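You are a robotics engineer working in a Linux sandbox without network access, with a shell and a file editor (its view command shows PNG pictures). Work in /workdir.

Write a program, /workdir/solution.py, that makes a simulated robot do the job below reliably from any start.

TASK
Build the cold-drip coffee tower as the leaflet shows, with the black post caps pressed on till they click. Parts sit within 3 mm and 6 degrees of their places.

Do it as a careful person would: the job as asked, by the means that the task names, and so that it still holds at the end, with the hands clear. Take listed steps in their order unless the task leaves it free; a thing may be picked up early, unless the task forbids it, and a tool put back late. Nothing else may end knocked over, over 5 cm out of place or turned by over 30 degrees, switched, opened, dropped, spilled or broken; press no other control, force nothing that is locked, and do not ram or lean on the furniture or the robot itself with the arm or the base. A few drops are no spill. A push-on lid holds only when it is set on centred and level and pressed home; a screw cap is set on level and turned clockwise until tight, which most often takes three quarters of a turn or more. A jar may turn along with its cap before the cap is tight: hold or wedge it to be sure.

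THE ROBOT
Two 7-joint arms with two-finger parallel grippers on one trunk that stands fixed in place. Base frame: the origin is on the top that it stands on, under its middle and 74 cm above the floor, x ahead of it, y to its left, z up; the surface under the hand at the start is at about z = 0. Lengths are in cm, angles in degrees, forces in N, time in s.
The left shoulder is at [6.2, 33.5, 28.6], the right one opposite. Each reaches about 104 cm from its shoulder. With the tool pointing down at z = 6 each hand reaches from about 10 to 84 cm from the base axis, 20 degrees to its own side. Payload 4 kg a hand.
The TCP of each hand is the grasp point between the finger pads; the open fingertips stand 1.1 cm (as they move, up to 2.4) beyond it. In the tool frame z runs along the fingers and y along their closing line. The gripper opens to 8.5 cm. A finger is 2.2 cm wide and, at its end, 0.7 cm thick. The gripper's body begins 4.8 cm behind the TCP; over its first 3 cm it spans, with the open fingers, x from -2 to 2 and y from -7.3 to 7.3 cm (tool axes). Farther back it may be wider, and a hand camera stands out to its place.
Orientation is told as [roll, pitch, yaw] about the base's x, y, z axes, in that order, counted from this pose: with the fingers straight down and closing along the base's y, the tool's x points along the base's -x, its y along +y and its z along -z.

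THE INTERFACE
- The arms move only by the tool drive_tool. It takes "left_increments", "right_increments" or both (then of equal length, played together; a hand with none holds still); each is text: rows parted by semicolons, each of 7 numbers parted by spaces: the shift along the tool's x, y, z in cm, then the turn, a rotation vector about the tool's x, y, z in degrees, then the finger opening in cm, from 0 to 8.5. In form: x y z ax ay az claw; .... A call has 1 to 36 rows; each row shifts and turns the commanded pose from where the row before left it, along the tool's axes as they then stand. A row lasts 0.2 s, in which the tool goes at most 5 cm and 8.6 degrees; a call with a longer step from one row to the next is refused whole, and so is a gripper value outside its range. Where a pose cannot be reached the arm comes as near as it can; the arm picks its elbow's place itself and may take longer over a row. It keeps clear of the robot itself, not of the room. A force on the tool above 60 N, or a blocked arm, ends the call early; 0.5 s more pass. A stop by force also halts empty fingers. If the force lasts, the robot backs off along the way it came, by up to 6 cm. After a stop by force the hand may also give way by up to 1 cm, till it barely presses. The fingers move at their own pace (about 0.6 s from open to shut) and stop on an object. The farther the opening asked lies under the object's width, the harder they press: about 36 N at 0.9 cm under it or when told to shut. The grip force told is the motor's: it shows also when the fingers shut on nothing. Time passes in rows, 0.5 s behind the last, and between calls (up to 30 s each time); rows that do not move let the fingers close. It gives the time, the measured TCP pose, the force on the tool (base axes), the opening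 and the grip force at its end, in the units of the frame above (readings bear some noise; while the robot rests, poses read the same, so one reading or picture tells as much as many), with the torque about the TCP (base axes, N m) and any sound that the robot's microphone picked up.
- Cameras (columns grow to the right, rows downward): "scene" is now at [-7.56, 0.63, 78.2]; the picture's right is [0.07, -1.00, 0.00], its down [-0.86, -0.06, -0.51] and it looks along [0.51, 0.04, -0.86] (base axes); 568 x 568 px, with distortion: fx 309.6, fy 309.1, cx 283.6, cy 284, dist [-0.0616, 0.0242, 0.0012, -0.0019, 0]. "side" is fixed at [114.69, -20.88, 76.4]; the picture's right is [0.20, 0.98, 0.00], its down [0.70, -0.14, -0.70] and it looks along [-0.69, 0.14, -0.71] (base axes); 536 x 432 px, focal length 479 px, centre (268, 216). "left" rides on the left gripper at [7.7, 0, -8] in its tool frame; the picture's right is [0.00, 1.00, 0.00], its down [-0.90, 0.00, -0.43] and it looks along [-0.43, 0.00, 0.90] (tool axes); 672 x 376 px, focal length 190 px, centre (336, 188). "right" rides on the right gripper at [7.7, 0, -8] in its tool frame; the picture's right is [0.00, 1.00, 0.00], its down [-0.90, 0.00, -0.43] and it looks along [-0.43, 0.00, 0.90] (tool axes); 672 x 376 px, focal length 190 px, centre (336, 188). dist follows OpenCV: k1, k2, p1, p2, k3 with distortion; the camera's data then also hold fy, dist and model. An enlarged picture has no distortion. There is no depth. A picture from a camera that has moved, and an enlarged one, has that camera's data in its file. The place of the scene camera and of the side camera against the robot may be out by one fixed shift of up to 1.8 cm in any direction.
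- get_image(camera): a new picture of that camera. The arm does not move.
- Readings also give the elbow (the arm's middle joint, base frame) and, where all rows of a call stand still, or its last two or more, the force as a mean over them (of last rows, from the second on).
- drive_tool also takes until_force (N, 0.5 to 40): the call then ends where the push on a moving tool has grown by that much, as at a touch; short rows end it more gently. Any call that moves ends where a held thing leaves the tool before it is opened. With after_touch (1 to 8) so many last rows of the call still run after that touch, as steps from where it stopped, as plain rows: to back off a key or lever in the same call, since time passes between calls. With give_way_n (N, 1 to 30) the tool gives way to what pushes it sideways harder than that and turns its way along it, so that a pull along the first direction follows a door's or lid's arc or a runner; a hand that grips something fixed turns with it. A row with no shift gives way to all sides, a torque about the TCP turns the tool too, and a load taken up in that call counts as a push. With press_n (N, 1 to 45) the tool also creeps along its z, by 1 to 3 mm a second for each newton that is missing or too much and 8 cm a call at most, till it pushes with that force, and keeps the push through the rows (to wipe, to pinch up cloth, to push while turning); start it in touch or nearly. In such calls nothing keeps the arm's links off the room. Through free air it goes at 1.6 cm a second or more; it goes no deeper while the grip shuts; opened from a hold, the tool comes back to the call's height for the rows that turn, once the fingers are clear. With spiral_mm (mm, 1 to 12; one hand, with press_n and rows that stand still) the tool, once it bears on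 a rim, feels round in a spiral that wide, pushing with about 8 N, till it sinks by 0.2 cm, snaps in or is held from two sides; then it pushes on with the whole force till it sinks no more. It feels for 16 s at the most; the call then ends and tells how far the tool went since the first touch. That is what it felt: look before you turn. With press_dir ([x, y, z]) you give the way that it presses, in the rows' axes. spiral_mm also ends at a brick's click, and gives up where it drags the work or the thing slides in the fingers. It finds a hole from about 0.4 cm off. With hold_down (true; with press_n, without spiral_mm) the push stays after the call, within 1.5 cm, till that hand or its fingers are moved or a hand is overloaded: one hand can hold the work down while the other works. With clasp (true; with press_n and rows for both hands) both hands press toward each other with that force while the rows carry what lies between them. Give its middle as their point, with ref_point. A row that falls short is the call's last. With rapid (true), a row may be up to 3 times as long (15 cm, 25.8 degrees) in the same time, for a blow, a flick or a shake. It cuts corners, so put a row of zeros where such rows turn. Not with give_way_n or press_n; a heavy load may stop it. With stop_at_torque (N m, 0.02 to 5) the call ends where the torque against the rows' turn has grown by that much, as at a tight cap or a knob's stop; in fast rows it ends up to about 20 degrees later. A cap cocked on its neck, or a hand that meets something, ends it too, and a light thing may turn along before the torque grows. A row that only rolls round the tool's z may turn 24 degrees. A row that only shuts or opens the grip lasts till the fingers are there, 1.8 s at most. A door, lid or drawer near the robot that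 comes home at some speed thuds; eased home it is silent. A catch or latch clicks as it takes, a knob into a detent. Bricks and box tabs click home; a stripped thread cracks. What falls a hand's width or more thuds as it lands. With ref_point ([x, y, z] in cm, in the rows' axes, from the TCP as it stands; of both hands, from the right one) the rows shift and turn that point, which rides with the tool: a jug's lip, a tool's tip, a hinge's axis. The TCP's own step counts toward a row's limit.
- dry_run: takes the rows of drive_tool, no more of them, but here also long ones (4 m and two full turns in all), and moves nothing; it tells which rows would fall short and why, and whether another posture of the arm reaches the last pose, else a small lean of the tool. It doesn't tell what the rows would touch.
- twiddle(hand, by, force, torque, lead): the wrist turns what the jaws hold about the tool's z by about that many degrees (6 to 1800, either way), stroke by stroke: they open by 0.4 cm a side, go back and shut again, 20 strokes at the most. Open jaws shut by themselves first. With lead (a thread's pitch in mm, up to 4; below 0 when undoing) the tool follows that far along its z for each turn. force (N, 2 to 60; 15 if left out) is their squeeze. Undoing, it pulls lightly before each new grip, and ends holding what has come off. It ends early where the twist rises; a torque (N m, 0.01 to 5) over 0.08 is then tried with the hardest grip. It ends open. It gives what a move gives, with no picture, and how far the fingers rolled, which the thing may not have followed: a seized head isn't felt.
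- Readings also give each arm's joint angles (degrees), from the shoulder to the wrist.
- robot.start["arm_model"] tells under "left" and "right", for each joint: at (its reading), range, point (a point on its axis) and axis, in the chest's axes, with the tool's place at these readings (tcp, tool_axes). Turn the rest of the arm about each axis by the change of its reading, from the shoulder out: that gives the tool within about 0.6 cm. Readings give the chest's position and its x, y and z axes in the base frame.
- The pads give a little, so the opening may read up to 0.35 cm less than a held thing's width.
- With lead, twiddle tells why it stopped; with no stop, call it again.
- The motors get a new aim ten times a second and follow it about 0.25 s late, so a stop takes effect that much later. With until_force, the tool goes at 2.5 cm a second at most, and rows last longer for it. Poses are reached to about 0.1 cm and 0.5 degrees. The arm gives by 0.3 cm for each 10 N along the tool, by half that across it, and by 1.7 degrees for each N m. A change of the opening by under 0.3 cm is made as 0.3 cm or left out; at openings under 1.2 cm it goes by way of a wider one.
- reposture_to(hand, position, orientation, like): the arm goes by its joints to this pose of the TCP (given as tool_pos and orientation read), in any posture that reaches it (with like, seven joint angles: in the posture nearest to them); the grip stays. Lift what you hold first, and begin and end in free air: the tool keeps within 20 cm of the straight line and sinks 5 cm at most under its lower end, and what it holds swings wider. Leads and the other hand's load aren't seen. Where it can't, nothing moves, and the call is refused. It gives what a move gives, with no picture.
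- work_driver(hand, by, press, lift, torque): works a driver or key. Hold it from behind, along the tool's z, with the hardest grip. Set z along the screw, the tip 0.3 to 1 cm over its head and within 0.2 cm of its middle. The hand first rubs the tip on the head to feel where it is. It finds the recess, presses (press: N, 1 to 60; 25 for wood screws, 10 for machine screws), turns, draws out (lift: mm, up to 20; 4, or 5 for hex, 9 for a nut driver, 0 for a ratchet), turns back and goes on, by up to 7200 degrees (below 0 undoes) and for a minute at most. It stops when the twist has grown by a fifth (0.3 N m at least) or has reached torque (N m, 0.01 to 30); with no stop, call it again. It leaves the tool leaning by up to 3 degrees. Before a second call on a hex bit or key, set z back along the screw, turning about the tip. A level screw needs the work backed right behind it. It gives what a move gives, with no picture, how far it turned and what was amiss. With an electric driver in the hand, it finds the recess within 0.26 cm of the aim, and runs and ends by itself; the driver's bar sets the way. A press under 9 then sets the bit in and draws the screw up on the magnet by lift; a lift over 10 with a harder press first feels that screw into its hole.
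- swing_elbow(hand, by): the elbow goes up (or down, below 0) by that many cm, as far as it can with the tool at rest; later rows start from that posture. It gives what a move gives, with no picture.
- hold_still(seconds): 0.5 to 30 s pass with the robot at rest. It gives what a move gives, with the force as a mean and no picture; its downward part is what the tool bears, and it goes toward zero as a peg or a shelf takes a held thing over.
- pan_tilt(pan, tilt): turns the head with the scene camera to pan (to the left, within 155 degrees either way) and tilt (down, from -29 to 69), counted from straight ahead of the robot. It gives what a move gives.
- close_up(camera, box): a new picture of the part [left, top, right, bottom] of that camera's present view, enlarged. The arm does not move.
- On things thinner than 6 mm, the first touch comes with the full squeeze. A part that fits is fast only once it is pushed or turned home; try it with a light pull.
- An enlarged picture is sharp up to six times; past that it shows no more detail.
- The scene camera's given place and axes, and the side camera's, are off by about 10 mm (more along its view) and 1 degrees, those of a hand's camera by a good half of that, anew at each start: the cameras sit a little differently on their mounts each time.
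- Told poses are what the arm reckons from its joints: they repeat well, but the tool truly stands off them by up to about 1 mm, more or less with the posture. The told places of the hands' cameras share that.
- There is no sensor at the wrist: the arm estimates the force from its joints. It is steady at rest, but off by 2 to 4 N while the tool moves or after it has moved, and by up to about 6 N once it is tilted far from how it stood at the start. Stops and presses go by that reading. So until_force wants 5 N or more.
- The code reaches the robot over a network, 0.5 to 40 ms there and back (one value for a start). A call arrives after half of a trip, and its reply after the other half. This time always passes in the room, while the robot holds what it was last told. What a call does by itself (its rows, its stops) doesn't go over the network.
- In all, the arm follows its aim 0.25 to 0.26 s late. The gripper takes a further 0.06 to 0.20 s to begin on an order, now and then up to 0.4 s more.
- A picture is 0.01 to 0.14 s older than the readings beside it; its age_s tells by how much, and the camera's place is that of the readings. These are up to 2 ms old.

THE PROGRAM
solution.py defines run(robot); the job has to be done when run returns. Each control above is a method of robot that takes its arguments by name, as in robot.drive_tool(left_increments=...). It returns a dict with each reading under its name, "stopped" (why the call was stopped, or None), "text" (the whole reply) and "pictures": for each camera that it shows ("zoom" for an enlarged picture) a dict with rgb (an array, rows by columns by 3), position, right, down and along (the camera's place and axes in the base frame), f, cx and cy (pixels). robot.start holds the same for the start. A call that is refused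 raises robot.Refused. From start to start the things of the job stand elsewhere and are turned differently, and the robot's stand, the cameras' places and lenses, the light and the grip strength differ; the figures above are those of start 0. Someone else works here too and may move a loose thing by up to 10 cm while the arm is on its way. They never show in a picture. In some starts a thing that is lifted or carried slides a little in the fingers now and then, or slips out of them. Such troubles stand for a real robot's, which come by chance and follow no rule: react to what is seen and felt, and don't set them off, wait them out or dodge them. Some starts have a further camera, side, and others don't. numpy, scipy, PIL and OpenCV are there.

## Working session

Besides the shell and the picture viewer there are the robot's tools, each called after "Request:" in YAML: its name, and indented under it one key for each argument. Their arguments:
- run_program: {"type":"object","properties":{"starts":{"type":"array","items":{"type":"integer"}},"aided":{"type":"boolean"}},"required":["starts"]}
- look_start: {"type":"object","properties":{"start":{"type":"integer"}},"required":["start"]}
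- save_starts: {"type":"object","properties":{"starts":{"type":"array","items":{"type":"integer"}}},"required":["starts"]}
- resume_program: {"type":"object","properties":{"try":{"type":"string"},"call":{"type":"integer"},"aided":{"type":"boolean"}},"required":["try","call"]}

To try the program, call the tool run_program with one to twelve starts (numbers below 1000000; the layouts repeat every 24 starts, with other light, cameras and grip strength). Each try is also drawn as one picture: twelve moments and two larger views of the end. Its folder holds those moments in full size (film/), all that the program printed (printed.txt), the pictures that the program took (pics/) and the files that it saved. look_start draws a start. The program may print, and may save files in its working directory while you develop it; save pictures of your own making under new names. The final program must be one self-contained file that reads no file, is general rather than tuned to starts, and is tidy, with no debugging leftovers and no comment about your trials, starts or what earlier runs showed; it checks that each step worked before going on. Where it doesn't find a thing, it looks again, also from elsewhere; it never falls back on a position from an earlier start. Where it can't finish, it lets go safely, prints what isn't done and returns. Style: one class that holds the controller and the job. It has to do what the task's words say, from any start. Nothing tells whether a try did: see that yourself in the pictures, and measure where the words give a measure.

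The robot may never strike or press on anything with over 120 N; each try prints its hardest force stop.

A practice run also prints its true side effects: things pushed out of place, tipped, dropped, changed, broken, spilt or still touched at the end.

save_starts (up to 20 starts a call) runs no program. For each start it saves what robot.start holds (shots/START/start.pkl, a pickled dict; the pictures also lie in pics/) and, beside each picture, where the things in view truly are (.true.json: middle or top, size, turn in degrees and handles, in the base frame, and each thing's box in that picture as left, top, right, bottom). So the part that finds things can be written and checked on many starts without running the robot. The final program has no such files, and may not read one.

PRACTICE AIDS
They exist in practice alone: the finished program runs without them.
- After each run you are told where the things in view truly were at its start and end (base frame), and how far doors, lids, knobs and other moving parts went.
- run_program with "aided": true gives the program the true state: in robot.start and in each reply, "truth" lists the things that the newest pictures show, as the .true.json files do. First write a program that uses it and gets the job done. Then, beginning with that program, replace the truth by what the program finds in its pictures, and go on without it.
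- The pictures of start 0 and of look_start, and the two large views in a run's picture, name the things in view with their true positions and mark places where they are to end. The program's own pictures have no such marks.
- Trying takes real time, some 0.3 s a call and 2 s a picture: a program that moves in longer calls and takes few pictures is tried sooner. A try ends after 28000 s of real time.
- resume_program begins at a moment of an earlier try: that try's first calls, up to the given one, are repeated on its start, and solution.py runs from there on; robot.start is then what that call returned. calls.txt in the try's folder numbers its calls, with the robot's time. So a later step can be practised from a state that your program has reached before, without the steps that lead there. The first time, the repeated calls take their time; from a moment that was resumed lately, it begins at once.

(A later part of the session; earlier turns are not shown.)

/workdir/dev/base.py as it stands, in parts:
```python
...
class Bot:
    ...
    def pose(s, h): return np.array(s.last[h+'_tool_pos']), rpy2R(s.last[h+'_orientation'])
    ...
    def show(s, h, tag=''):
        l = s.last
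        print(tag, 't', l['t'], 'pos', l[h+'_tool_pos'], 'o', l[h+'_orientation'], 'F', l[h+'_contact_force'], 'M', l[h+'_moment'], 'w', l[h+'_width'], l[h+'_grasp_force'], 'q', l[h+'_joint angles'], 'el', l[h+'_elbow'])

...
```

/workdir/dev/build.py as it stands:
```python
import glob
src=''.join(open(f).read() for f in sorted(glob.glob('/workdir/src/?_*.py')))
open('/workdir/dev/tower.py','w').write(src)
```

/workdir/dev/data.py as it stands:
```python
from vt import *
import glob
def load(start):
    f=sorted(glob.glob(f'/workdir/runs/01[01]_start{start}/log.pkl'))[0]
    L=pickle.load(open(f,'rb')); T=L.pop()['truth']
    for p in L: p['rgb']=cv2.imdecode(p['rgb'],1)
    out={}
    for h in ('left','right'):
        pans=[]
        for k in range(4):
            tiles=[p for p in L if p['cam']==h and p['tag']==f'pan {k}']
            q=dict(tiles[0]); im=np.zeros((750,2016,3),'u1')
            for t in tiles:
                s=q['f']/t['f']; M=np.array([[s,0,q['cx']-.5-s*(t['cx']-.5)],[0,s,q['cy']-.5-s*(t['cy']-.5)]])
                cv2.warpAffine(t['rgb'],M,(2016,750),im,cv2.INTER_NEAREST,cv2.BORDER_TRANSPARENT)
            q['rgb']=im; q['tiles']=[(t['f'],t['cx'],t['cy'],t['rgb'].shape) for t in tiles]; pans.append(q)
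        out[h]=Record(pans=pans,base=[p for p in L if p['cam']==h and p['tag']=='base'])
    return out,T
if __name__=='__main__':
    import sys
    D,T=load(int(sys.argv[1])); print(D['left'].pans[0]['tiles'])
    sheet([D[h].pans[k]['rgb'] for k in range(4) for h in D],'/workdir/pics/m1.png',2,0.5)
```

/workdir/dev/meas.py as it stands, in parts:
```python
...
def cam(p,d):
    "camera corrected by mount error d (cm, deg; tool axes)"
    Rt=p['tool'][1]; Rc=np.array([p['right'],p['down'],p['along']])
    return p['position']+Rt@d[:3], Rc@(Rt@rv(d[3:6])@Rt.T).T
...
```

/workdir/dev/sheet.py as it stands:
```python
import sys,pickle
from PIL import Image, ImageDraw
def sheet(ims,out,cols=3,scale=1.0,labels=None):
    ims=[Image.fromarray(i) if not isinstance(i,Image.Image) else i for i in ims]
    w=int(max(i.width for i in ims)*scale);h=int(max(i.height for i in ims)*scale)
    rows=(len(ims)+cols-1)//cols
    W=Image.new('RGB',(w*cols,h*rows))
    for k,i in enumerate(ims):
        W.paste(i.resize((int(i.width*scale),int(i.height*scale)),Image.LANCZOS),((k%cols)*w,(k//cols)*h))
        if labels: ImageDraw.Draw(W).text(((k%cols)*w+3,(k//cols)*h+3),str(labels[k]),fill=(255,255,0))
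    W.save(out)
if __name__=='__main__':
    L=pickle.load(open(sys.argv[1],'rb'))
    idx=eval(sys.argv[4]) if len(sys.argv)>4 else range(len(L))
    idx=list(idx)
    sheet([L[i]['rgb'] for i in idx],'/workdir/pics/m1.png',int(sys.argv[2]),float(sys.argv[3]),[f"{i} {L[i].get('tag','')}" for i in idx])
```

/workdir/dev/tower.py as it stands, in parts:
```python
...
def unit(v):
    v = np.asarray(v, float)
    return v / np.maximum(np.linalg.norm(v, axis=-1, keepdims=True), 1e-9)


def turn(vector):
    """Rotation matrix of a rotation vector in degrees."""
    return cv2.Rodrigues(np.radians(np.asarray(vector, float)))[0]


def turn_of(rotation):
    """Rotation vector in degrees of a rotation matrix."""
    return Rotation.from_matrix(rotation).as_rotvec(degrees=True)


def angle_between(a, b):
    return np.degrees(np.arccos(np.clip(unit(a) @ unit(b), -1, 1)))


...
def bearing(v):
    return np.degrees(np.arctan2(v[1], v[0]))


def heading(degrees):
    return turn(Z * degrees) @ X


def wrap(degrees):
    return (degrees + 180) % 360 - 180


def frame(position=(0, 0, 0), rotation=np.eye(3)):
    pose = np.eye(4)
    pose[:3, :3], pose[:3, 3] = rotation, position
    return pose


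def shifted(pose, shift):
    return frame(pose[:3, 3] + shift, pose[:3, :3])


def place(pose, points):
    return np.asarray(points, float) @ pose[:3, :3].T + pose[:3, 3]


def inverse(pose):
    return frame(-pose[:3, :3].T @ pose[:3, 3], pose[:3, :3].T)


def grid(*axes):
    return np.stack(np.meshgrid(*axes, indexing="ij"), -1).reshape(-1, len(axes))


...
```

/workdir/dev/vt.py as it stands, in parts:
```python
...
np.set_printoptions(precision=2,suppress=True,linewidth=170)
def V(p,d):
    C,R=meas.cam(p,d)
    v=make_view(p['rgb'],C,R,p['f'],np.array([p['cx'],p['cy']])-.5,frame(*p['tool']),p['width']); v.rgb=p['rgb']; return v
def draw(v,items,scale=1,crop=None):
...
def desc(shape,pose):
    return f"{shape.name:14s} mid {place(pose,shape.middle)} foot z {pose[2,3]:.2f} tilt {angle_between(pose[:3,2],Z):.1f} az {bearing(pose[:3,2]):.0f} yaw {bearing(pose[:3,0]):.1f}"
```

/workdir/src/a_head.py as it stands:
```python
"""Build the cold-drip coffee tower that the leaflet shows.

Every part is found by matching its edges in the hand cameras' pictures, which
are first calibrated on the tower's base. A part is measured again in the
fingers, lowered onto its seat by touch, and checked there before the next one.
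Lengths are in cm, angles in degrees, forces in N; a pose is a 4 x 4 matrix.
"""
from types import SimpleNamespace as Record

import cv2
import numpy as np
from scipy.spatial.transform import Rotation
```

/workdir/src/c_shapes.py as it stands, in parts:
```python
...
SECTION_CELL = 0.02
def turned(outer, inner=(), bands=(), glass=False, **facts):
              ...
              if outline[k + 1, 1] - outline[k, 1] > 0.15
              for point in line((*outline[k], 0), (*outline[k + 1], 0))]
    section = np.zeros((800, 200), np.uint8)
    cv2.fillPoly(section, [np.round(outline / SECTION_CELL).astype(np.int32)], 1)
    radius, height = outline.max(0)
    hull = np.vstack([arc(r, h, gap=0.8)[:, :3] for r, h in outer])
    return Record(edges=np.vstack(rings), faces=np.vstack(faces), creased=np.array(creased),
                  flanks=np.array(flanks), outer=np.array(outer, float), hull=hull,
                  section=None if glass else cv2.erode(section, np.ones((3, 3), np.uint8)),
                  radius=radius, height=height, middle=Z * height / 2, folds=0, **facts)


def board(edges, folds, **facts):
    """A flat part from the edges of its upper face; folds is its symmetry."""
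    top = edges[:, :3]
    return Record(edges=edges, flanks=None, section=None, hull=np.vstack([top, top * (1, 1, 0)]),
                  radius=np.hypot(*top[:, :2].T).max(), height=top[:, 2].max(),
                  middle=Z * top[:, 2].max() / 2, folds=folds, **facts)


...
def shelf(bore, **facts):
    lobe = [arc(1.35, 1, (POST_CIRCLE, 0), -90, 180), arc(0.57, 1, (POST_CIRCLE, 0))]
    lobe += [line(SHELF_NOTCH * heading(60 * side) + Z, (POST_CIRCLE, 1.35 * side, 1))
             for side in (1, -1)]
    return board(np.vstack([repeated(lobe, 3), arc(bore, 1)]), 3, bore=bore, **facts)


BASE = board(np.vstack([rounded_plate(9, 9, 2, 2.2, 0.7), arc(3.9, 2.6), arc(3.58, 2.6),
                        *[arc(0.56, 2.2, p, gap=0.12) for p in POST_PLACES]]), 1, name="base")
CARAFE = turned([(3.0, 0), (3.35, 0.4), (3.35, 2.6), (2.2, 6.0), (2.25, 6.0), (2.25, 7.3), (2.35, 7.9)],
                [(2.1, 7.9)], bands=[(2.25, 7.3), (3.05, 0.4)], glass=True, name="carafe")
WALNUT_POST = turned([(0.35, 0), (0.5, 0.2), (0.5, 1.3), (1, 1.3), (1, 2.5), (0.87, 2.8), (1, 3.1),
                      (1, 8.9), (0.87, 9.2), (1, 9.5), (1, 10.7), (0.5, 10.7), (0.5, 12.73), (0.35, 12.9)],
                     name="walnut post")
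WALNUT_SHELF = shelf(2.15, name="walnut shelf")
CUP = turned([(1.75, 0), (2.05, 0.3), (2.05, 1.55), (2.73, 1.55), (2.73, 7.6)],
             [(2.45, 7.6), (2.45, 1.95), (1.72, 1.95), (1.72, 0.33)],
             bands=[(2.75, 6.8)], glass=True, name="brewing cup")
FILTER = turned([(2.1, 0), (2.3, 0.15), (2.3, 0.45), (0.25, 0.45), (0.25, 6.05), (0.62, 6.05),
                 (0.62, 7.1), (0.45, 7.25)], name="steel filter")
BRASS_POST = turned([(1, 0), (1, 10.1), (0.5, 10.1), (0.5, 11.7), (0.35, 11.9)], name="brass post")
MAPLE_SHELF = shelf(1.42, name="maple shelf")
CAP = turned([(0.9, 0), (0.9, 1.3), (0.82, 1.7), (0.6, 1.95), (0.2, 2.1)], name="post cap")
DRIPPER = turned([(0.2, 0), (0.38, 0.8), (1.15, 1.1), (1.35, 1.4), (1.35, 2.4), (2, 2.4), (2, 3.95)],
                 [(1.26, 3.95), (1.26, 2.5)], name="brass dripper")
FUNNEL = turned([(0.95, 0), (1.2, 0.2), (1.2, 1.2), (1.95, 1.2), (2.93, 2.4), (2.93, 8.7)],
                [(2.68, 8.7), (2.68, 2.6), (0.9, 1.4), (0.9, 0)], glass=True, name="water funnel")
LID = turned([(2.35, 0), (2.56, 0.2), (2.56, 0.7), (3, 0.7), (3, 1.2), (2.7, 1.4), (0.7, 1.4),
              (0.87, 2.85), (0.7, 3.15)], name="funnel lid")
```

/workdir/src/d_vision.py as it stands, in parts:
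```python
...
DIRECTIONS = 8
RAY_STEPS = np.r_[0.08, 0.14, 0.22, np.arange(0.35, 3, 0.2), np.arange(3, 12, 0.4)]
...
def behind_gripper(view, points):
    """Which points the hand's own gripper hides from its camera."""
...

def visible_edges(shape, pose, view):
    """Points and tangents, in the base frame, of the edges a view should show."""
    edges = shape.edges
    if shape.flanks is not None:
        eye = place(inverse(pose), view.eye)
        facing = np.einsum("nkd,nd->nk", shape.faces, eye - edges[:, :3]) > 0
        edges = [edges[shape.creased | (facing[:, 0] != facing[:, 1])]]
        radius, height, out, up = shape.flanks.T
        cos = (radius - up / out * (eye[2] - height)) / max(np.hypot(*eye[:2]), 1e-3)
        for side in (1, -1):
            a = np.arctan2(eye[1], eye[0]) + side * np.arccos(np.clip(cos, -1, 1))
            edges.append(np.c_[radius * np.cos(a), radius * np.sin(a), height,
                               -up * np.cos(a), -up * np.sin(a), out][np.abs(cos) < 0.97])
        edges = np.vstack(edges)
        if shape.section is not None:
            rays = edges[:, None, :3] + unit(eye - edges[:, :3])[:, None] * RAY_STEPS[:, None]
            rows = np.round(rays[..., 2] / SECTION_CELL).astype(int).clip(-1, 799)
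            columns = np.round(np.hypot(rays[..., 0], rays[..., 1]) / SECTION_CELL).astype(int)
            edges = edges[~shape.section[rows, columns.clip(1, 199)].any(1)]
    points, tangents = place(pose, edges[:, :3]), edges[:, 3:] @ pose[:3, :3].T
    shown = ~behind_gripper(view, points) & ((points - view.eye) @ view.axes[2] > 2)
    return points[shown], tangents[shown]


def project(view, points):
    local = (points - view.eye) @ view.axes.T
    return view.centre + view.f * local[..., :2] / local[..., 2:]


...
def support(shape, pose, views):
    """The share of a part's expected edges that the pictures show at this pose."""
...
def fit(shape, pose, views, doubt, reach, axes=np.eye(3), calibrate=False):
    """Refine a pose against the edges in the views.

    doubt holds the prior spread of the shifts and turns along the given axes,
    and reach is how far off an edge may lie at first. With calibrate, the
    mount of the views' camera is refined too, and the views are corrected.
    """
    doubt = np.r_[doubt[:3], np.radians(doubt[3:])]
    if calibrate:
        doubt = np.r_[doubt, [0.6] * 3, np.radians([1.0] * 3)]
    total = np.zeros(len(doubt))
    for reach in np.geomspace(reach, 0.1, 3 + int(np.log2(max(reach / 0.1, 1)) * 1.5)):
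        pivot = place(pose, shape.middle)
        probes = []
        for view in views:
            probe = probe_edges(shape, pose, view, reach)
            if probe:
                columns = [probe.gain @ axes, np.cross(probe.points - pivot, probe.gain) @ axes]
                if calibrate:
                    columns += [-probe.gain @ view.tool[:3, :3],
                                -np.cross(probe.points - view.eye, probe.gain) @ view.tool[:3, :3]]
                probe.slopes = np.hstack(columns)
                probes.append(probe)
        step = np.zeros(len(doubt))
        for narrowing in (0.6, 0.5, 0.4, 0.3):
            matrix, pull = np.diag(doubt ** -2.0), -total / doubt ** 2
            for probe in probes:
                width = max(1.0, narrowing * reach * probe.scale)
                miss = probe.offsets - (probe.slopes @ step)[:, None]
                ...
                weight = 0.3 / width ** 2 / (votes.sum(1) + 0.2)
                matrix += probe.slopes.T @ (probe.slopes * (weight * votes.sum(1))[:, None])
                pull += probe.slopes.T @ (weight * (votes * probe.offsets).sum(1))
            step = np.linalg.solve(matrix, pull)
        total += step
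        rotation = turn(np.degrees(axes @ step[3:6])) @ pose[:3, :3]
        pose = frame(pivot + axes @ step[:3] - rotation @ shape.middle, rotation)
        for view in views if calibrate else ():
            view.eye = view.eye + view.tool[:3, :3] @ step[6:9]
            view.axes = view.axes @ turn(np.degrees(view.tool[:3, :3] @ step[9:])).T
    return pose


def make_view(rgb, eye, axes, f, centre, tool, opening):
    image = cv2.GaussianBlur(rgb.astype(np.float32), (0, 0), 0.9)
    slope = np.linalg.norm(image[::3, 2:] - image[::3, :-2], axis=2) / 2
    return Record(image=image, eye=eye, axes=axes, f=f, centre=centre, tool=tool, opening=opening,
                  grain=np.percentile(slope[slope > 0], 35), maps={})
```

View /workdir/pics/m1.png

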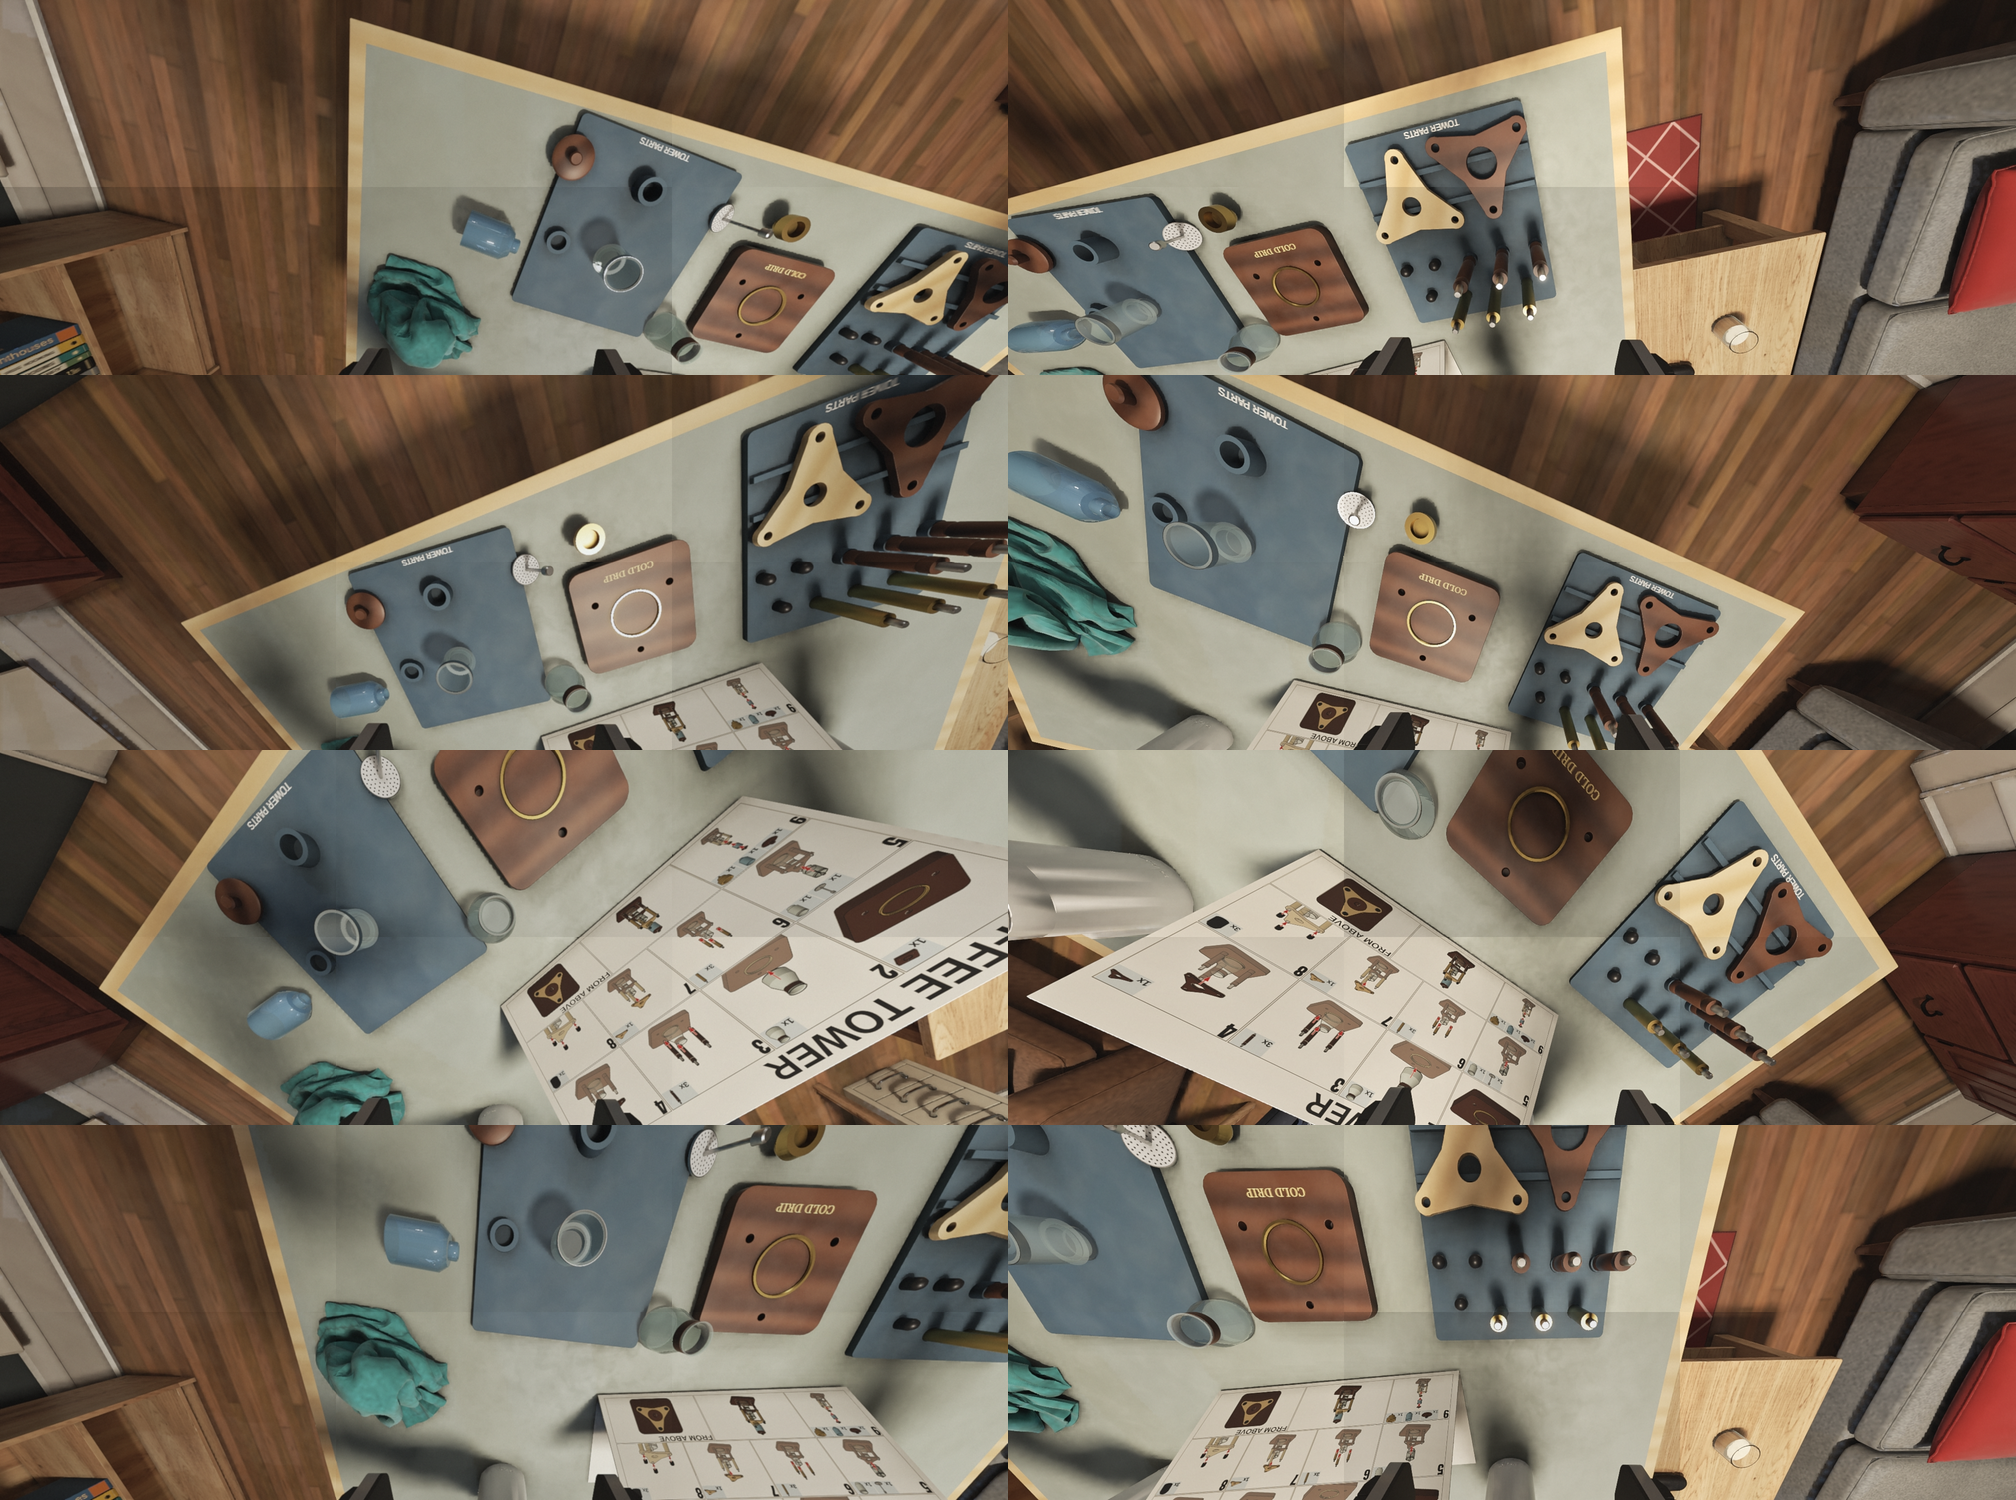

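```bash
cd /workdir; python3 - <<'EOF'
s=open('src/d_vision.py').read()
s=s.replace('''                    columns += [-probe.gain @ view.tool[:3, :3],
                                -np.cross(probe.points - view.eye, probe.gain) @ view.tool[:3, :3]]''','''                    columns += [-probe.gain @ view.axes.T,
                                -np.cross(probe.points - view.eye, probe.gain) @ view.axes.T]''')
s=s.replace('''            view.eye = view.eye + view.tool[:3, :3] @ step[6:9]
            view.axes = view.axes @ turn(np.degrees(view.tool[:3, :3] @ step[9:])).T''','''            view.eye = view.eye + step[6:9] @ view.axes
            view.axes = turn(np.degrees(step[9:])).T @ view.axes''')
s=s.replace("grain=np.percentile(slope[slope > 0], 35), maps={})","grain=np.percentile(slope[slope > 0], 35), directions=None)")
open('src/d_vision.py','w').write(s)
EOF
cd dev; cat > t3.py <<'EOF'
from data import *
cal={}
for s in [int(f.split('start')[1]) for f in sorted(glob.glob('/workdir/runs/01[01]_start*'))]:
    D,T=load(s); B=[t for t in T if t['name']=='coffee tower base'][0]
    P=frame([*B['centre'][:2],0],turn(Z*(B['yaw']+90))); out=[]
    for h in D:
        vs=[V(p,np.zeros(6)) for p in D[h].base]; told=frame(vs[0].eye,vs[0].axes.T)
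        p=fit(BASE,P,vs,[1,1,.001,.01,.01,3],1.0,calibrate=True)
        p=fit(BASE,p,vs,[1,1,.001,.01,.01,3],0.2,calibrate=True)
        m=inverse(told)@frame(vs[0].eye,vs[0].axes.T); cal[s,h]=m
        print(s,h,p[:2,3]-P[:2,3],'%.1f'%wrap(bearing(p[:3,0])-B['yaw']-90),m[:3,3],turn_of(m[:3,:3]),np.array([support(BASE,p,[v]) for v in vs]))
pickle.dump(cal,open('cal.pkl','wb'))
EOF
python3 t3.py
```

```text
0 left [ 0.09 -0.1 ] -0.1 [-0.31  0.02  0.23] [-0.57 -0.31  0.62] [0.85 0.88 0.88 0.86 0.87]
0 right [0.14 0.06] -0.9 [-0.2   0.09  0.93] [-0.28  0.59  1.09] [0.88 0.89 0.86 0.84 0.88]
1 left [ 0.03 -0.12] 0.0 [-0.13 -0.27  1.24] [-0.09  0.47  0.28] [0.85 0.82 0.88 0.83 0.82]
1 right [ 0.14 -0.03] 0.9 [ 0.35 -0.52  0.67] [ 0.39  0.46 -0.94] [0.91 0.84 0.81 0.8  0.81]
10 left [ 0.11 -0.  ] -0.8 [-0.04  0.48  0.66] [ 0.35 -0.61  0.05] [0.89 0.88 0.89 0.84 0.87]
10 right [0.05 0.09] 0.4 [ 0.14 -0.88 -0.35] [-0.54  0.21 -0.63] [0.84 0.79 0.79 0.82 0.84]
11 left [ 0.06 -0.02] 0.1 [-0.13  0.08 -0.83] [ 0.32 -0.15 -0.17] [0.9  0.89 0.86 0.82 0.89]
11 right [0.02 0.03] -1.7 [ 0.31  0.72 -1.56] [-0.04 -0.69  0.78] [0.89 0.84 0.85 0.86 0.82]
2 left [0.04 0.08] 0.7 [-0.16  0.47 -0.68] [ 0.58  0.17 -0.68] [0.83 0.85 0.84 0.82 0.87]
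2 right [-0.12  0.12] 1.2 [-0.44  0.05  0.01] [ 0.09  1.36 -1.62] [0.85 0.8  0.77 0.8  0.81]
3 left [-0.01  0.1 ] -1.2 [-0.41 -0.16 -0.8 ] [-0.23 -0.8   0.52] [0.88 0.87 0.87 0.84 0.9 ]
3 right [-0.05 -0.01] -0.2 [-0.21  0.2  -0.54] [0.02 0.42 0.01] [0.85 0.83 0.83 0.86 0.82]
4 left [-0.11  0.04] -0.2 [-0.15  0.09  0.73] [-0.24 -0.55  0.41] [0.88 0.88 0.9  0.85 0.85]
4 right [-0.01 -0.03] 0.5 [-0.39 -0.19 -1.07] [0.16 0.07 0.06] [0.82 0.83 0.81 0.79 0.8 ]
5 left [-0.16  0.01] -1.2 [0.77 0.11 0.56] [-0.07 -1.14  1.19] [0.83 0.82 0.8  0.78 0.86]
5 right [ 0.01 -0.07] -0.2 [-0.    0.6  -1.44] [ 0.23  0.4  -0.08] [0.86 0.82 0.82 0.83 0.84]
6 left [-0.15  0.17] 0.2 [ 0.45 -0.39 -0.54] [ 0.55  0.11 -0.64] [0.87 0.85 0.84 0.77 0.85]
6 right [-0.07  0.02] -1.7 [-0.06 -0.04 -0.43] [ 0.   -0.29  0.57] [0.88 0.86 0.85 0.87 0.86]
7 left [-0.22  0.07] 1.1 [-0.45 -0.27  0.12] [-0.1   0.08 -0.6 ] [0.9  0.86 0.87 0.85 0.9 ]
7 right [-0.06 -0.15] 1.0 [ 0.21  0.33 -0.14] [-0.08  0.9  -1.  ] [0.79 0.79 0.82 0.85 0.84]
8 left [ 0.11 -0.06] 1.2 [-0.11 -0.45  0.58] [-0.23  0.58 -1.16] [0.84 0.81 0.83 0.77 0.83]
8 right [0.09 0.04] 0.4 [-0.08 -0.43 -0.75] [ 0.52  0.69 -0.45] [0.84 0.79 0.8  0.81 0.83]
9 left [-0.08  0.13] -0.5 [-0.11  0.07 -0.4 ] [ 0.17 -0.69  0.16] [0.9  0.87 0.9  0.87 0.89]
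9 right [-0.04  0.03] 0.7 [ 0.31 -0.77 -0.01] [-0.    0.07 -0.27] [0.81 0.81 0.83 0.79 0.81]
```

```bash
cd /workdir; cat > src/e_search.py <<'EOF'
# ------------------------------------------------------------------ searching

SEARCH_CELL = 0.35
SEARCH_TILE = 36
TEMPLATE_POINTS = 56


def direction_maps(view):
    """For each edge direction, how clearly such an edge runs near each pixel."""
    if view.directions is None:
        dx, dy = (cv2.Sobel(view.image, -1, *order, scale=1 / 8) for order in ((1, 0), (0, 1)))
        cos, sin = (cv2.GaussianBlur(m.sum(2), (0, 0), 1) for m in (dx * dx - dy * dy, 2 * dx * dy))
        energy = np.hypot(cos, sin) + 1e-6
        contrast = np.maximum(np.sqrt(energy) - 1.5 * view.grain, 0)
        strength = contrast / (contrast + view.grain + 1)
        size = 2 * round(0.1 * view.f / view.distance) + 1
        maps = []
        for a in np.arange(DIRECTIONS) * 2 * np.pi / DIRECTIONS:
            agreement = np.maximum(-(cos * float(np.cos(a)) + sin * float(np.sin(a))) / energy, 0)
            spread = cv2.dilate(strength * agreement ** 3, np.ones((size, size), np.uint8))
            maps.append(cv2.GaussianBlur(spread, (0, 0), size / 2))
        maps = np.dstack(maps)
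        maps = 128 + 127 * (maps - maps.mean(2, keepdims=True))
        view.directions = [maps[..., k:k + 4].astype(np.uint8) for k in range(0, DIRECTIONS, 4)]
    return view.directions


def edge_volume(view, corner, cells):
    """The direction maps as they fall on a block of cells: direction, z, y, x."""
    lens = np.array([[view.f, 0, view.centre[0]], [0, view.f, view.centre[1]], [0, 0, 1]]) @ view.axes
    layers = [[cv2.warpPerspective(
        maps, lens @ np.c_[X * SEARCH_CELL, Y * SEARCH_CELL, corner + k * SEARCH_CELL * Z - view.eye],
        tuple(cells[:2]), flags=cv2.WARP_INVERSE_MAP, borderValue=(128,) * 4)
        for k in range(cells[2])] for maps in direction_maps(view)]
    return np.ascontiguousarray(np.concatenate(layers, 3).transpose(3, 0, 1, 2))


def template(shape, slant):
    """A fixed number of the edges that show from a slant of so many degrees off the axis."""
    if slant not in shape.templates:
        edges = outline(shape, shape.middle + 40 * turn(Y * slant) @ Z)
        shape.templates[slant] = edges[np.linspace(0, len(edges) - 1, TEMPLATE_POINTS).astype(int)]
    return shape.templates[slant]


def posed_templates(shape, stances, centre, view):
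    """Points about the part's middle and their picture directions, for each stance."""
    rotations = stances[:, :3, :3]
    middles = centre + (stances[:, :3, 3] + rotations @ shape.middle) * Z
    sights = unit(np.einsum("sij,si->sj", rotations, view.eye - middles))
    if shape.flanks is not None:
        facing = Rotation.from_rotvec(np.arctan2(sights[:, 1], sights[:, 0])[:, None] * Z)
        rotations = rotations @ facing.as_matrix()
    edges = np.array([template(shape, 5 * round(a / 5)) for a in np.degrees(np.arccos(sights[:, 2]))])
    points = middles[:, None] + (edges[..., :3] - shape.middle) @ rotations.transpose(0, 2, 1)
    along = project(view, points + 0.01 * edges[..., 3:] @ rotations.transpose(0, 2, 1)) - project(view, points)
    directions = np.round(np.arctan2(along[..., 1], along[..., 0]) / np.pi * DIRECTIONS).astype(int)
    return points, directions % DIRECTIONS


def search(shape, stances, views, low, high, count):
    """The likeliest poses of a part whose middle lies between two corners."""
    tile = min(SEARCH_TILE, int(np.max(np.subtract(high, low)) / SEARCH_CELL) + 1)
    tiles = np.ceil(np.subtract(high, low) / SEARCH_CELL / tile).astype(int)
    margin = int(np.linalg.norm(shape.hull - shape.middle, axis=1).max() / SEARCH_CELL) + 2
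    heights = np.array([place(stance, shape.hull)[:, 2] for stance in stances])
    corner = np.r_[np.subtract(low, margin * SEARCH_CELL), heights.min() - SEARCH_CELL]
    cells = np.r_[tiles * tile + 2 * margin, int(np.ptp(heights) / SEARCH_CELL) + 3]
    scores = np.zeros((len(stances), *(tiles[::-1] * tile)), np.int32)
    for view in views:
        windows = sliding_window_view(edge_volume(view, corner, cells), (tile, tile), (2, 3))
        for x, y in grid(*(np.arange(n) * tile for n in tiles)):
            centre = np.r_[low + (np.array([x, y]) + tile // 2) * SEARCH_CELL, 0]
            points, directions = posed_templates(shape, stances, centre, view)
            if ((points - view.eye) @ view.axes[2]).min() < 2:
                continue
            i, j, k = np.round((points - corner) / SEARCH_CELL).astype(int).transpose(2, 0, 1)
            block = windows[directions, k.clip(0, cells[2] - 1), j - tile // 2, i - tile // 2]
            scores[:, y:y + tile, x:x + tile] += block.sum(1, dtype=np.uint16) - np.int32(128 * TEMPLATE_POINTS)
    best = scores.max(0).astype(np.float32)
    peaks = np.argwhere(best == cv2.dilate(best, np.ones((5, 5), np.uint8)))
    poses = []
    for y, x in peaks[np.argsort(-best[tuple(peaks.T)])[:count]]:
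        stance = stances[scores[:, y, x].argmax()]
        middle = low + np.array([x, y]) * SEARCH_CELL
        poses.append(shifted(stance, np.r_[middle - place(stance, shape.middle)[:2], 0]))
    return poses


def resting_stances(shape):
    """The ways in which a part may rest on the table, on a tray or across its edge."""
    def resting(rotation, level):
        return frame(Z * (level - (shape.hull @ rotation[2]).min()), rotation)

    if shape.flanks is None:
        return np.array([resting(turn(Z * yaw), level) for level in shape.levels
                         for yaw in np.arange(0, 360 / shape.folds, 35 / shape.radius)])
    stances = [resting(np.eye(3), level) for level in (0, 0.6, 1.3, 2.1)]
    rim = shape.outer[ConvexHull(np.vstack([shape.outer, shape.outer * (0, 1)])).vertices % len(shape.outer)]
    sides = np.roll(rim, -1, 0) - rim
    tilts = [np.degrees(np.arctan2(up, out)) for out, up in sides if up > 0.3 * shape.height]
    for tilt in [180] + tilts + [14, 27] * bool(shape.radius > 1.5):
        steps = int(np.sin(np.radians(tilt)) * 5 * max(shape.height / 2, shape.radius)) + 1
        stances += [resting(turn(heading(360 * k / steps) * tilt), level)
                    for k in range(steps) for level in ((0,) if tilt < 30 else (0, 1.2))]
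    return np.array(stances)


EOF
python3 - <<'EOF'
s=open('/workdir/src/d_vision.py').read()
a=s.index('def visible_edges'); b=s.index('def project')
s=s[:a]+'''def outline(shape, eye):
    """Points and tangents of the edges that show from an eye in the part's own frame."""
    if shape.flanks is None:
        return shape.edges
    facing = np.einsum("nkd,nd->nk", shape.faces, eye - shape.edges[:, :3]) > 0
    edges = [shape.edges[shape.creased | (facing[:, 0] != facing[:, 1])]]
    radius, height, out, up = shape.flanks.T
    cos = (radius - up / out * (eye[2] - height)) / max(np.hypot(*eye[:2]), 1e-3)
    for side in (1, -1):
        a = np.arctan2(eye[1], eye[0]) + side * np.arccos(np.clip(cos, -1, 1))
        edges.append(np.c_[radius * np.cos(a), radius * np.sin(a), height,
                           -up * np.cos(a), -up * np.sin(a), out][np.abs(cos) < 0.97])
    edges = np.vstack(edges)
    return edges if shape.glass else edges[~behind_solid(shape, edges[:, :3], eye)]


def behind_solid(shape, points, eye):
    """Which of its own points a turned part hides from the eye."""
    rays = points[:, None] + unit(eye - points)[:, None] * RAY_STEPS[:, None]
    rows = np.round(rays[..., 2] / SECTION_CELL).astype(int).clip(-1, 799)
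    columns = np.round(np.hypot(rays[..., 0], rays[..., 1]) / SECTION_CELL).astype(int)
    return shape.section[rows, columns.clip(1, 199)].any(1)


def visible_edges(shape, pose, view):
    """Points and tangents, in the base frame, of the edges a view should show."""
    edges = outline(shape, place(inverse(pose), view.eye))
    points, tangents = place(pose, edges[:, :3]), edges[:, 3:] @ pose[:3, :3].T
    shown = ~behind_gripper(view, points) & ((points - view.eye) @ view.axes[2] > 2)
    return points[shown], tangents[shown]


'''+s[b:]
s=s.replace("def make_view(rgb, eye, axes, f, centre, tool, opening):","def make_view(rgb, eye, axes, f, centre, tool, opening, distance):").replace("opening=opening,\n                  grain","opening=opening,\n                  distance=distance, grain")
s=s.replace("[0.6] * 3","[0.8] * 3")
open('/workdir/src/d_vision.py','w').write(s)
s=open('/workdir/src/c_shapes.py').read()
s=s.replace("section=None if glass else cv2.erode(section, np.ones((3, 3), np.uint8)),","section=cv2.erode(section, np.ones((3, 3), np.uint8)), glass=glass, templates={},")
s=s.replace("flanks=None, section=None,","flanks=None, templates={},")
s=s.replace("3, bore=bore, **facts)","3, bore=bore, levels=(0, 1.2, 2), **facts)").replace('1, name="base")','1, levels=(0,), name="base")')
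s=s.replace("outline","profile")
open('/workdir/src/c_shapes.py','w').write(s)
s=open('/workdir/src/a_head.py').read()
s=s.replace("from scipy.spatial.transform","from numpy.lib.stride_tricks import sliding_window_view\nfrom scipy.spatial import ConvexHull\nfrom scipy.spatial.transform")
open('/workdir/src/a_head.py','w').write(s)
s=open('/workdir/dev/vt.py').read()
s=s.replace("def V(p,d):\n    C,R=meas.cam(p,d)","def V(p,d=None,dist=45):\n    if d is None: d=np.eye(4)\n    if d.shape==(6,): C,R=meas.cam(p,d)\n    else:\n        c=frame(p['position'],np.array([p['right'],p['down'],p['along']]).T)@d; C,R=c[:3,3],c[:3,:3].T").replace("p['width']);","p['width'],dist);")
open('/workdir/dev/vt.py','w').write(s)
s=open('/workdir/dev/t3.py').read()
s=s.replace("D[h].base]","D[h].base+D[h].pans]")
open('/workdir/dev/t3.py','w').write(s)
EOF
cd dev; python3 t3.py | cut -c1-90 | head -12
cat > t4.py <<'EOF'
from data import *
import sys
cal=pickle.load(open('cal.pkl','rb'))
NAMES={'coffee carafe':CARAFE,'brewing cup':CUP,'steel filter':FILTER,'brass dripper':DRIPPER,'water funnel':FUNNEL,'funnel lid':LID,'walnut post':WALNUT_POST,'brass post':BRASS_POST,'walnut shelf':WALNUT_SHELF,'maple shelf':MAPLE_SHELF,'post cap':CAP,'coffee tower base':BASE}
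if __name__=='__main__':
  for s in map(int,sys.argv[1:]):
    D,T=load(s); print('start',s)
    views={h:[V(p,cal[s,h]) for p in D[h].pans] for h in D}
    for k,(n,shape) in enumerate(NAMES.items()):
        h='left' if k<6 else 'right'; t=time.time(); st=resting_stances(shape)
        low,high=((4,-10),(80,62)) if h=='left' else ((4,-62),(86,12))
        c=search(shape,st,views[h],np.array(low),high,12); t1=time.time()-t
        res=[]
        for r,p in enumerate(c):
            p=fit(shape,p,views[h],[.5,.5,.5,6,6,6],0.45)
            e=min(np.linalg.norm(place(p,shape.middle)-t['centre']) for t in T if t['name']==n)
            res.append((support(shape,p,views[h]),r,e,angle_between(p[:3,2],Z)))
        res.sort(reverse=True)
        print(f'{n:14s} {len(st):3d} {t1:.1f}s {time.time()-t-t1:.1f}s tilt {[t["tilt"] for t in T if t["name"]==n][0]:3d} |',' | '.join('%.2f #%d e%.2f t%.0f'%r for r in res[:5]))
EOF
python3 t4.py 6 2
```

```text
0 left [ 0.09 -0.1 ] -0.2 [-0.34 -0.01  0.21] [-0.63 -0.28  0.76] [0.85 0.87 0.84 0.86 0.8
0 right [0.14 0.06] -0.1 [-0.24  0.07  0.89] [-0.32  0.84  0.39] [0.87 0.88 0.86 0.81 0.85
1 left [ 0.04 -0.13] -0.2 [-0.11 -0.28  1.24] [-0.12  0.39  0.46] [0.86 0.81 0.87 0.83 0.8
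1 right [ 0.15 -0.03] -0.2 [ 0.51 -0.56  0.65] [ 0.29 -0.01  0.  ] [0.88 0.81 0.78 0.81 0.
10 left [ 0.11 -0.01] -0.3 [-0.09  0.47  0.65] [ 0.34 -0.44 -0.34] [0.89 0.87 0.88 0.84 0.
10 right [0.05 0.09] -0.2 [ 0.31 -0.9  -0.4 ] [-0.58 -0.18 -0.07] [0.79 0.8  0.8  0.77 0.8
11 left [ 0.06 -0.02] 0.0 [-0.13  0.1  -0.83] [ 0.35 -0.17 -0.13] [0.9  0.89 0.86 0.82 0.8
11 right [0.02 0.03] 0.1 [ 0.12  0.69 -1.58] [-0.1  -0.01 -0.79] [0.88 0.84 0.82 0.86 0.84
2 left [0.04 0.09] -0.3 [-0.07  0.47 -0.7 ] [ 0.58 -0.18  0.19] [0.82 0.84 0.84 0.79 0.87 
2 right [-0.12  0.13] -0.2 [-0.36  0.01  0.03] [ 0.03  0.93 -0.28] [0.82 0.81 0.71 0.77 0.
3 left [-0.    0.09] -0.4 [-0.48 -0.22 -0.8 ] [-0.34 -0.55 -0.14] [0.87 0.86 0.86 0.8  0.9
3 right [-0.05 -0.  ] -0.4 [-0.22  0.15 -0.53] [-0.05  0.41  0.2 ] [0.84 0.84 0.84 0.84 0.
start 6
coffee carafe   60 1.8s 0.4s tilt  12 | 0.50 #0 e0.26 t13 | 0.26 #1 e19.41 t178 | 0.23 #11 e46.24 t101 | 0.23 #6 e20.85 t178 | 0.22 #2 e21.46 t28
brewing cup     60 0.5s 0.4s tilt   0 | 0.47 #0 e0.26 t0 | 0.26 #1 e19.88 t178 | 0.18 #2 e9.60 t1 | 0.17 #7 e28.62 t31 | 0.17 #3 e8.48 t26
steel filter    56 0.5s 0.3s tilt  24 | 0.55 #0 e0.17 t23 | 0.39 #1 e21.46 t173 | 0.32 #2 e19.52 t177 | 0.21 #3 e26.04 t27 | 0.21 #4 e27.83 t2
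brass dripper   36 0.3s 0.3s tilt   0 | 0.64 #2 e0.20 t1 | 0.41 #1 e23.55 t1 | 0.30 #0 e35.60 t5 | 0.30 #8 e9.74 t177 | 0.27 #4 e27.70 t24
water funnel    66 0.6s 0.4s tilt  90 | 0.38 #6 e0.23 t89 | 0.32 #0 e19.17 t1 | 0.21 #2 e10.61 t2 | 0.20 #1 e36.51 t177 | 0.18 #11 e2.10 t89
funnel lid      37 0.3s 0.4s tilt   0 | 0.68 #0 e0.21 t0 | 0.30 #2 e42.57 t13 | 0.29 #3 e35.26 t4 | 0.26 #1 e16.85 t175 | 0.20 #4 e13.16 t134
walnut post     72 1.9s 0.3s tilt   0 | 0.63 #0 e0.07 t0 | 0.61 #5 e0.06 t0 | 0.61 #3 e0.07 t0 | 0.57 #1 e7.24 t0 | 0.51 #4 e7.27 t0
brass post      66 0.7s 0.3s tilt   0 | 0.68 #0 e0.08 t0 | 0.66 #3 e0.09 t0 | 0.66 #2 e7.03 t180 | 0.64 #1 e0.08 t0 | 0.60 #4 e7.00 t180
walnut shelf    84 0.5s 0.3s tilt   0 | 0.84 #1 e1.65 t0 | 0.63 #0 e11.96 t0 | 0.25 #3 e17.58 t0 | 0.20 #2 e16.60 t8 | 0.17 #4 e32.53 t1
maple shelf     84 0.5s 0.3s tilt   0 | 0.80 #0 e1.59 t0 | 0.75 #1 e11.23 t0 | 0.26 #8 e8.18 t1 | 0.20 #2 e9.46 t7 | 0.18 #6 e22.61 t3
post cap        18 0.2s 0.2s tilt   0 | 0.72 #0 e0.11 t0 | 0.70 #1 e6.10 t2 | 0.68 #2 e5.02 t0 | 0.34 #7 e16.97 t174 | 0.32 #6 e9.81 t15
coffee tower base 123 0.7s 0.3s tilt   0 | 0.83 #0 e0.08 t0 | 0.28 #1 e6.51 t2 | 0.23 #6 e6.68 t0 | 0.16 #7 e8.23 t4 | 0.14 #3 e5.81 t2
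start 2
coffee carafe   60 1.9s 0.4s tilt   0 | 0.48 #0 e0.17 t1 | 0.26 #3 e16.75 t25 | 0.25 #1 e16.01 t178 | 0.25 #8 e26.05 t101 | 0.24 #7 e24.98 t104
brewing cup     60 0.5s 0.5s tilt   0 | 0.47 #0 e0.25 t0 | 0.23 #1 e20.89 t3 | 0.21 #2 e16.22 t175 | 0.21 #6 e20.87 t85 | 0.20 #9 e20.49 t87
steel filter    56 0.5s 0.4s tilt 103 | 0.41 #2 e0.36 t104 | 0.33 #1 e22.96 t179 | 0.31 #0 e22.41 t179 | 0.23 #3 e42.32 t26 | 0.23 #4 e23.65 t27
brass dripper   36 0.3s 0.3s tilt   0 | 0.65 #0 e0.14 t2 | 0.42 #1 e12.23 t2 | 0.35 #2 e15.85 t8 | 0.30 #3 e6.98 t11 | 0.25 #4 e18.04 t93
water funnel    66 0.6s 0.4s tilt   0 | 0.41 #0 e0.23 t0 | 0.33 #1 e20.31 t1 | 0.27 #5 e43.66 t92 | 0.22 #9 e44.60 t94 | 0.21 #11 e45.50 t91
funnel lid      37 0.3s 0.4s tilt  15 | 0.61 #3 e0.21 t15 | 0.35 #0 e22.19 t178 | 0.33 #2 e48.00 t22 | 0.31 #5 e26.02 t5 | 0.27 #1 e48.67 t25
walnut post     72 2.0s 0.4s tilt   0 | 0.61 #0 e0.18 t0 | 0.60 #2 e0.17 t0 | 0.57 #3 e0.18 t0 | 0.54 #1 e7.30 t0 | 0.48 #5 e7.23 t180
brass post      66 0.7s 0.3s tilt   0 | 0.64 #0 e0.16 t0 | 0.64 #5 e0.19 t0 | 0.64 #1 e6.99 t180 | 0.62 #3 e0.19 t0 | 0.61 #4 e6.99 t180
walnut shelf    84 0.6s 0.3s tilt   0 | 0.81 #1 e1.68 t0 | 0.61 #0 e12.13 t0 | 0.21 #6 e43.59 t4 | 0.20 #5 e46.30 t2 | 0.18 #4 e34.78 t3
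maple shelf     84 0.6s 0.3s tilt   0 | 0.76 #0 e1.76 t0 | 0.71 #1 e11.06 t0 | 0.24 #3 e25.61 t0 | 0.20 #10 e33.57 t3 | 0.18 #2 e25.65 t5
post cap        18 0.2s 0.2s tilt   0 | 0.70 #0 e0.18 t0 | 0.68 #1 e5.17 t1 | 0.62 #2 e6.15 t1 | 0.36 #7 e32.12 t92 | 0.32 #10 e11.50 t4
coffee tower base 123 0.8s 0.4s tilt   0 | 0.78 #0 e0.19 t0 | 0.25 #2 e6.43 t1 | 0.19 #4 e7.45 t1 | 0.19 #5 e5.98 t1 | 0.14 #10 e3.06 t2
```

```bash
cd /workdir/dev; cat > t5.py <<'EOF'
from vt import *
L=pickle.load(open('/workdir/runs/007_start17/log.pkl','rb'))
M=pickle.load(open('/workdir/runs/009_start17/log.pkl','rb'))
cal={h:np.load(f'cal17_{h}.npy') for h in ('left','right')}
vs=lambda *ii:[V(L[i],cal[L[i]['cam']]) for i in ii]
ims=[]
for shape,pose,views in [(CARAFE,frame([43.4,14,1.2]),vs(48,49)),(CUP,frame([47,25.5,1.2]),vs(50,51)),(FUNNEL,frame([54.5,42.8,0]),vs(56,57)),(DRIPPER,frame([58.5,25,1.5]),vs(54,55)),(LID,frame([37.5,36.3,1.2]),vs(58,59)),(FILTER,frame([53.8,16,1.2]),vs(52,53))]:
    p=fit(shape,pose,views,[.3,.3,.3,2,2,2],0.4)
    print(desc(shape,p),'sup %.2f'%support(shape,p,views))
    for v in views:
        im=draw(v,[(shape,p)],1.5); c=int(project(v,place(p,shape.middle))[0]*1.5); c=np.clip(c,240,im.shape[1]-240)
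        ims.append(im[:,c-240:c+240])
sheet(ims,'/workdir/pics/m1.png',4)
EOF
python3 t5.py
```

```text
carafe         mid [43.44 13.8   5.2 ] foot z 1.25 tilt 0.7 az -131 yaw -0.0 sup 0.54
brewing cup    mid [47.05 25.28  4.96] foot z 1.16 tilt 0.3 az -81 yaw 0.0 sup 0.60
water funnel   mid [54.58 42.58  4.28] foot z -0.07 tilt 0.4 az 178 yaw -0.0 sup 0.51
brass dripper  mid [58.57 24.78  3.41] foot z 1.44 tilt 0.2 az -141 yaw -0.0 sup 0.68
funnel lid     mid [37.58 36.09  2.73] foot z 1.15 tilt 0.2 az -148 yaw -0.0 sup 0.74
steel filter   mid [53.86 15.79  4.77] foot z 1.14 tilt 0.0 az -42 yaw 0.0 sup 0.69
```

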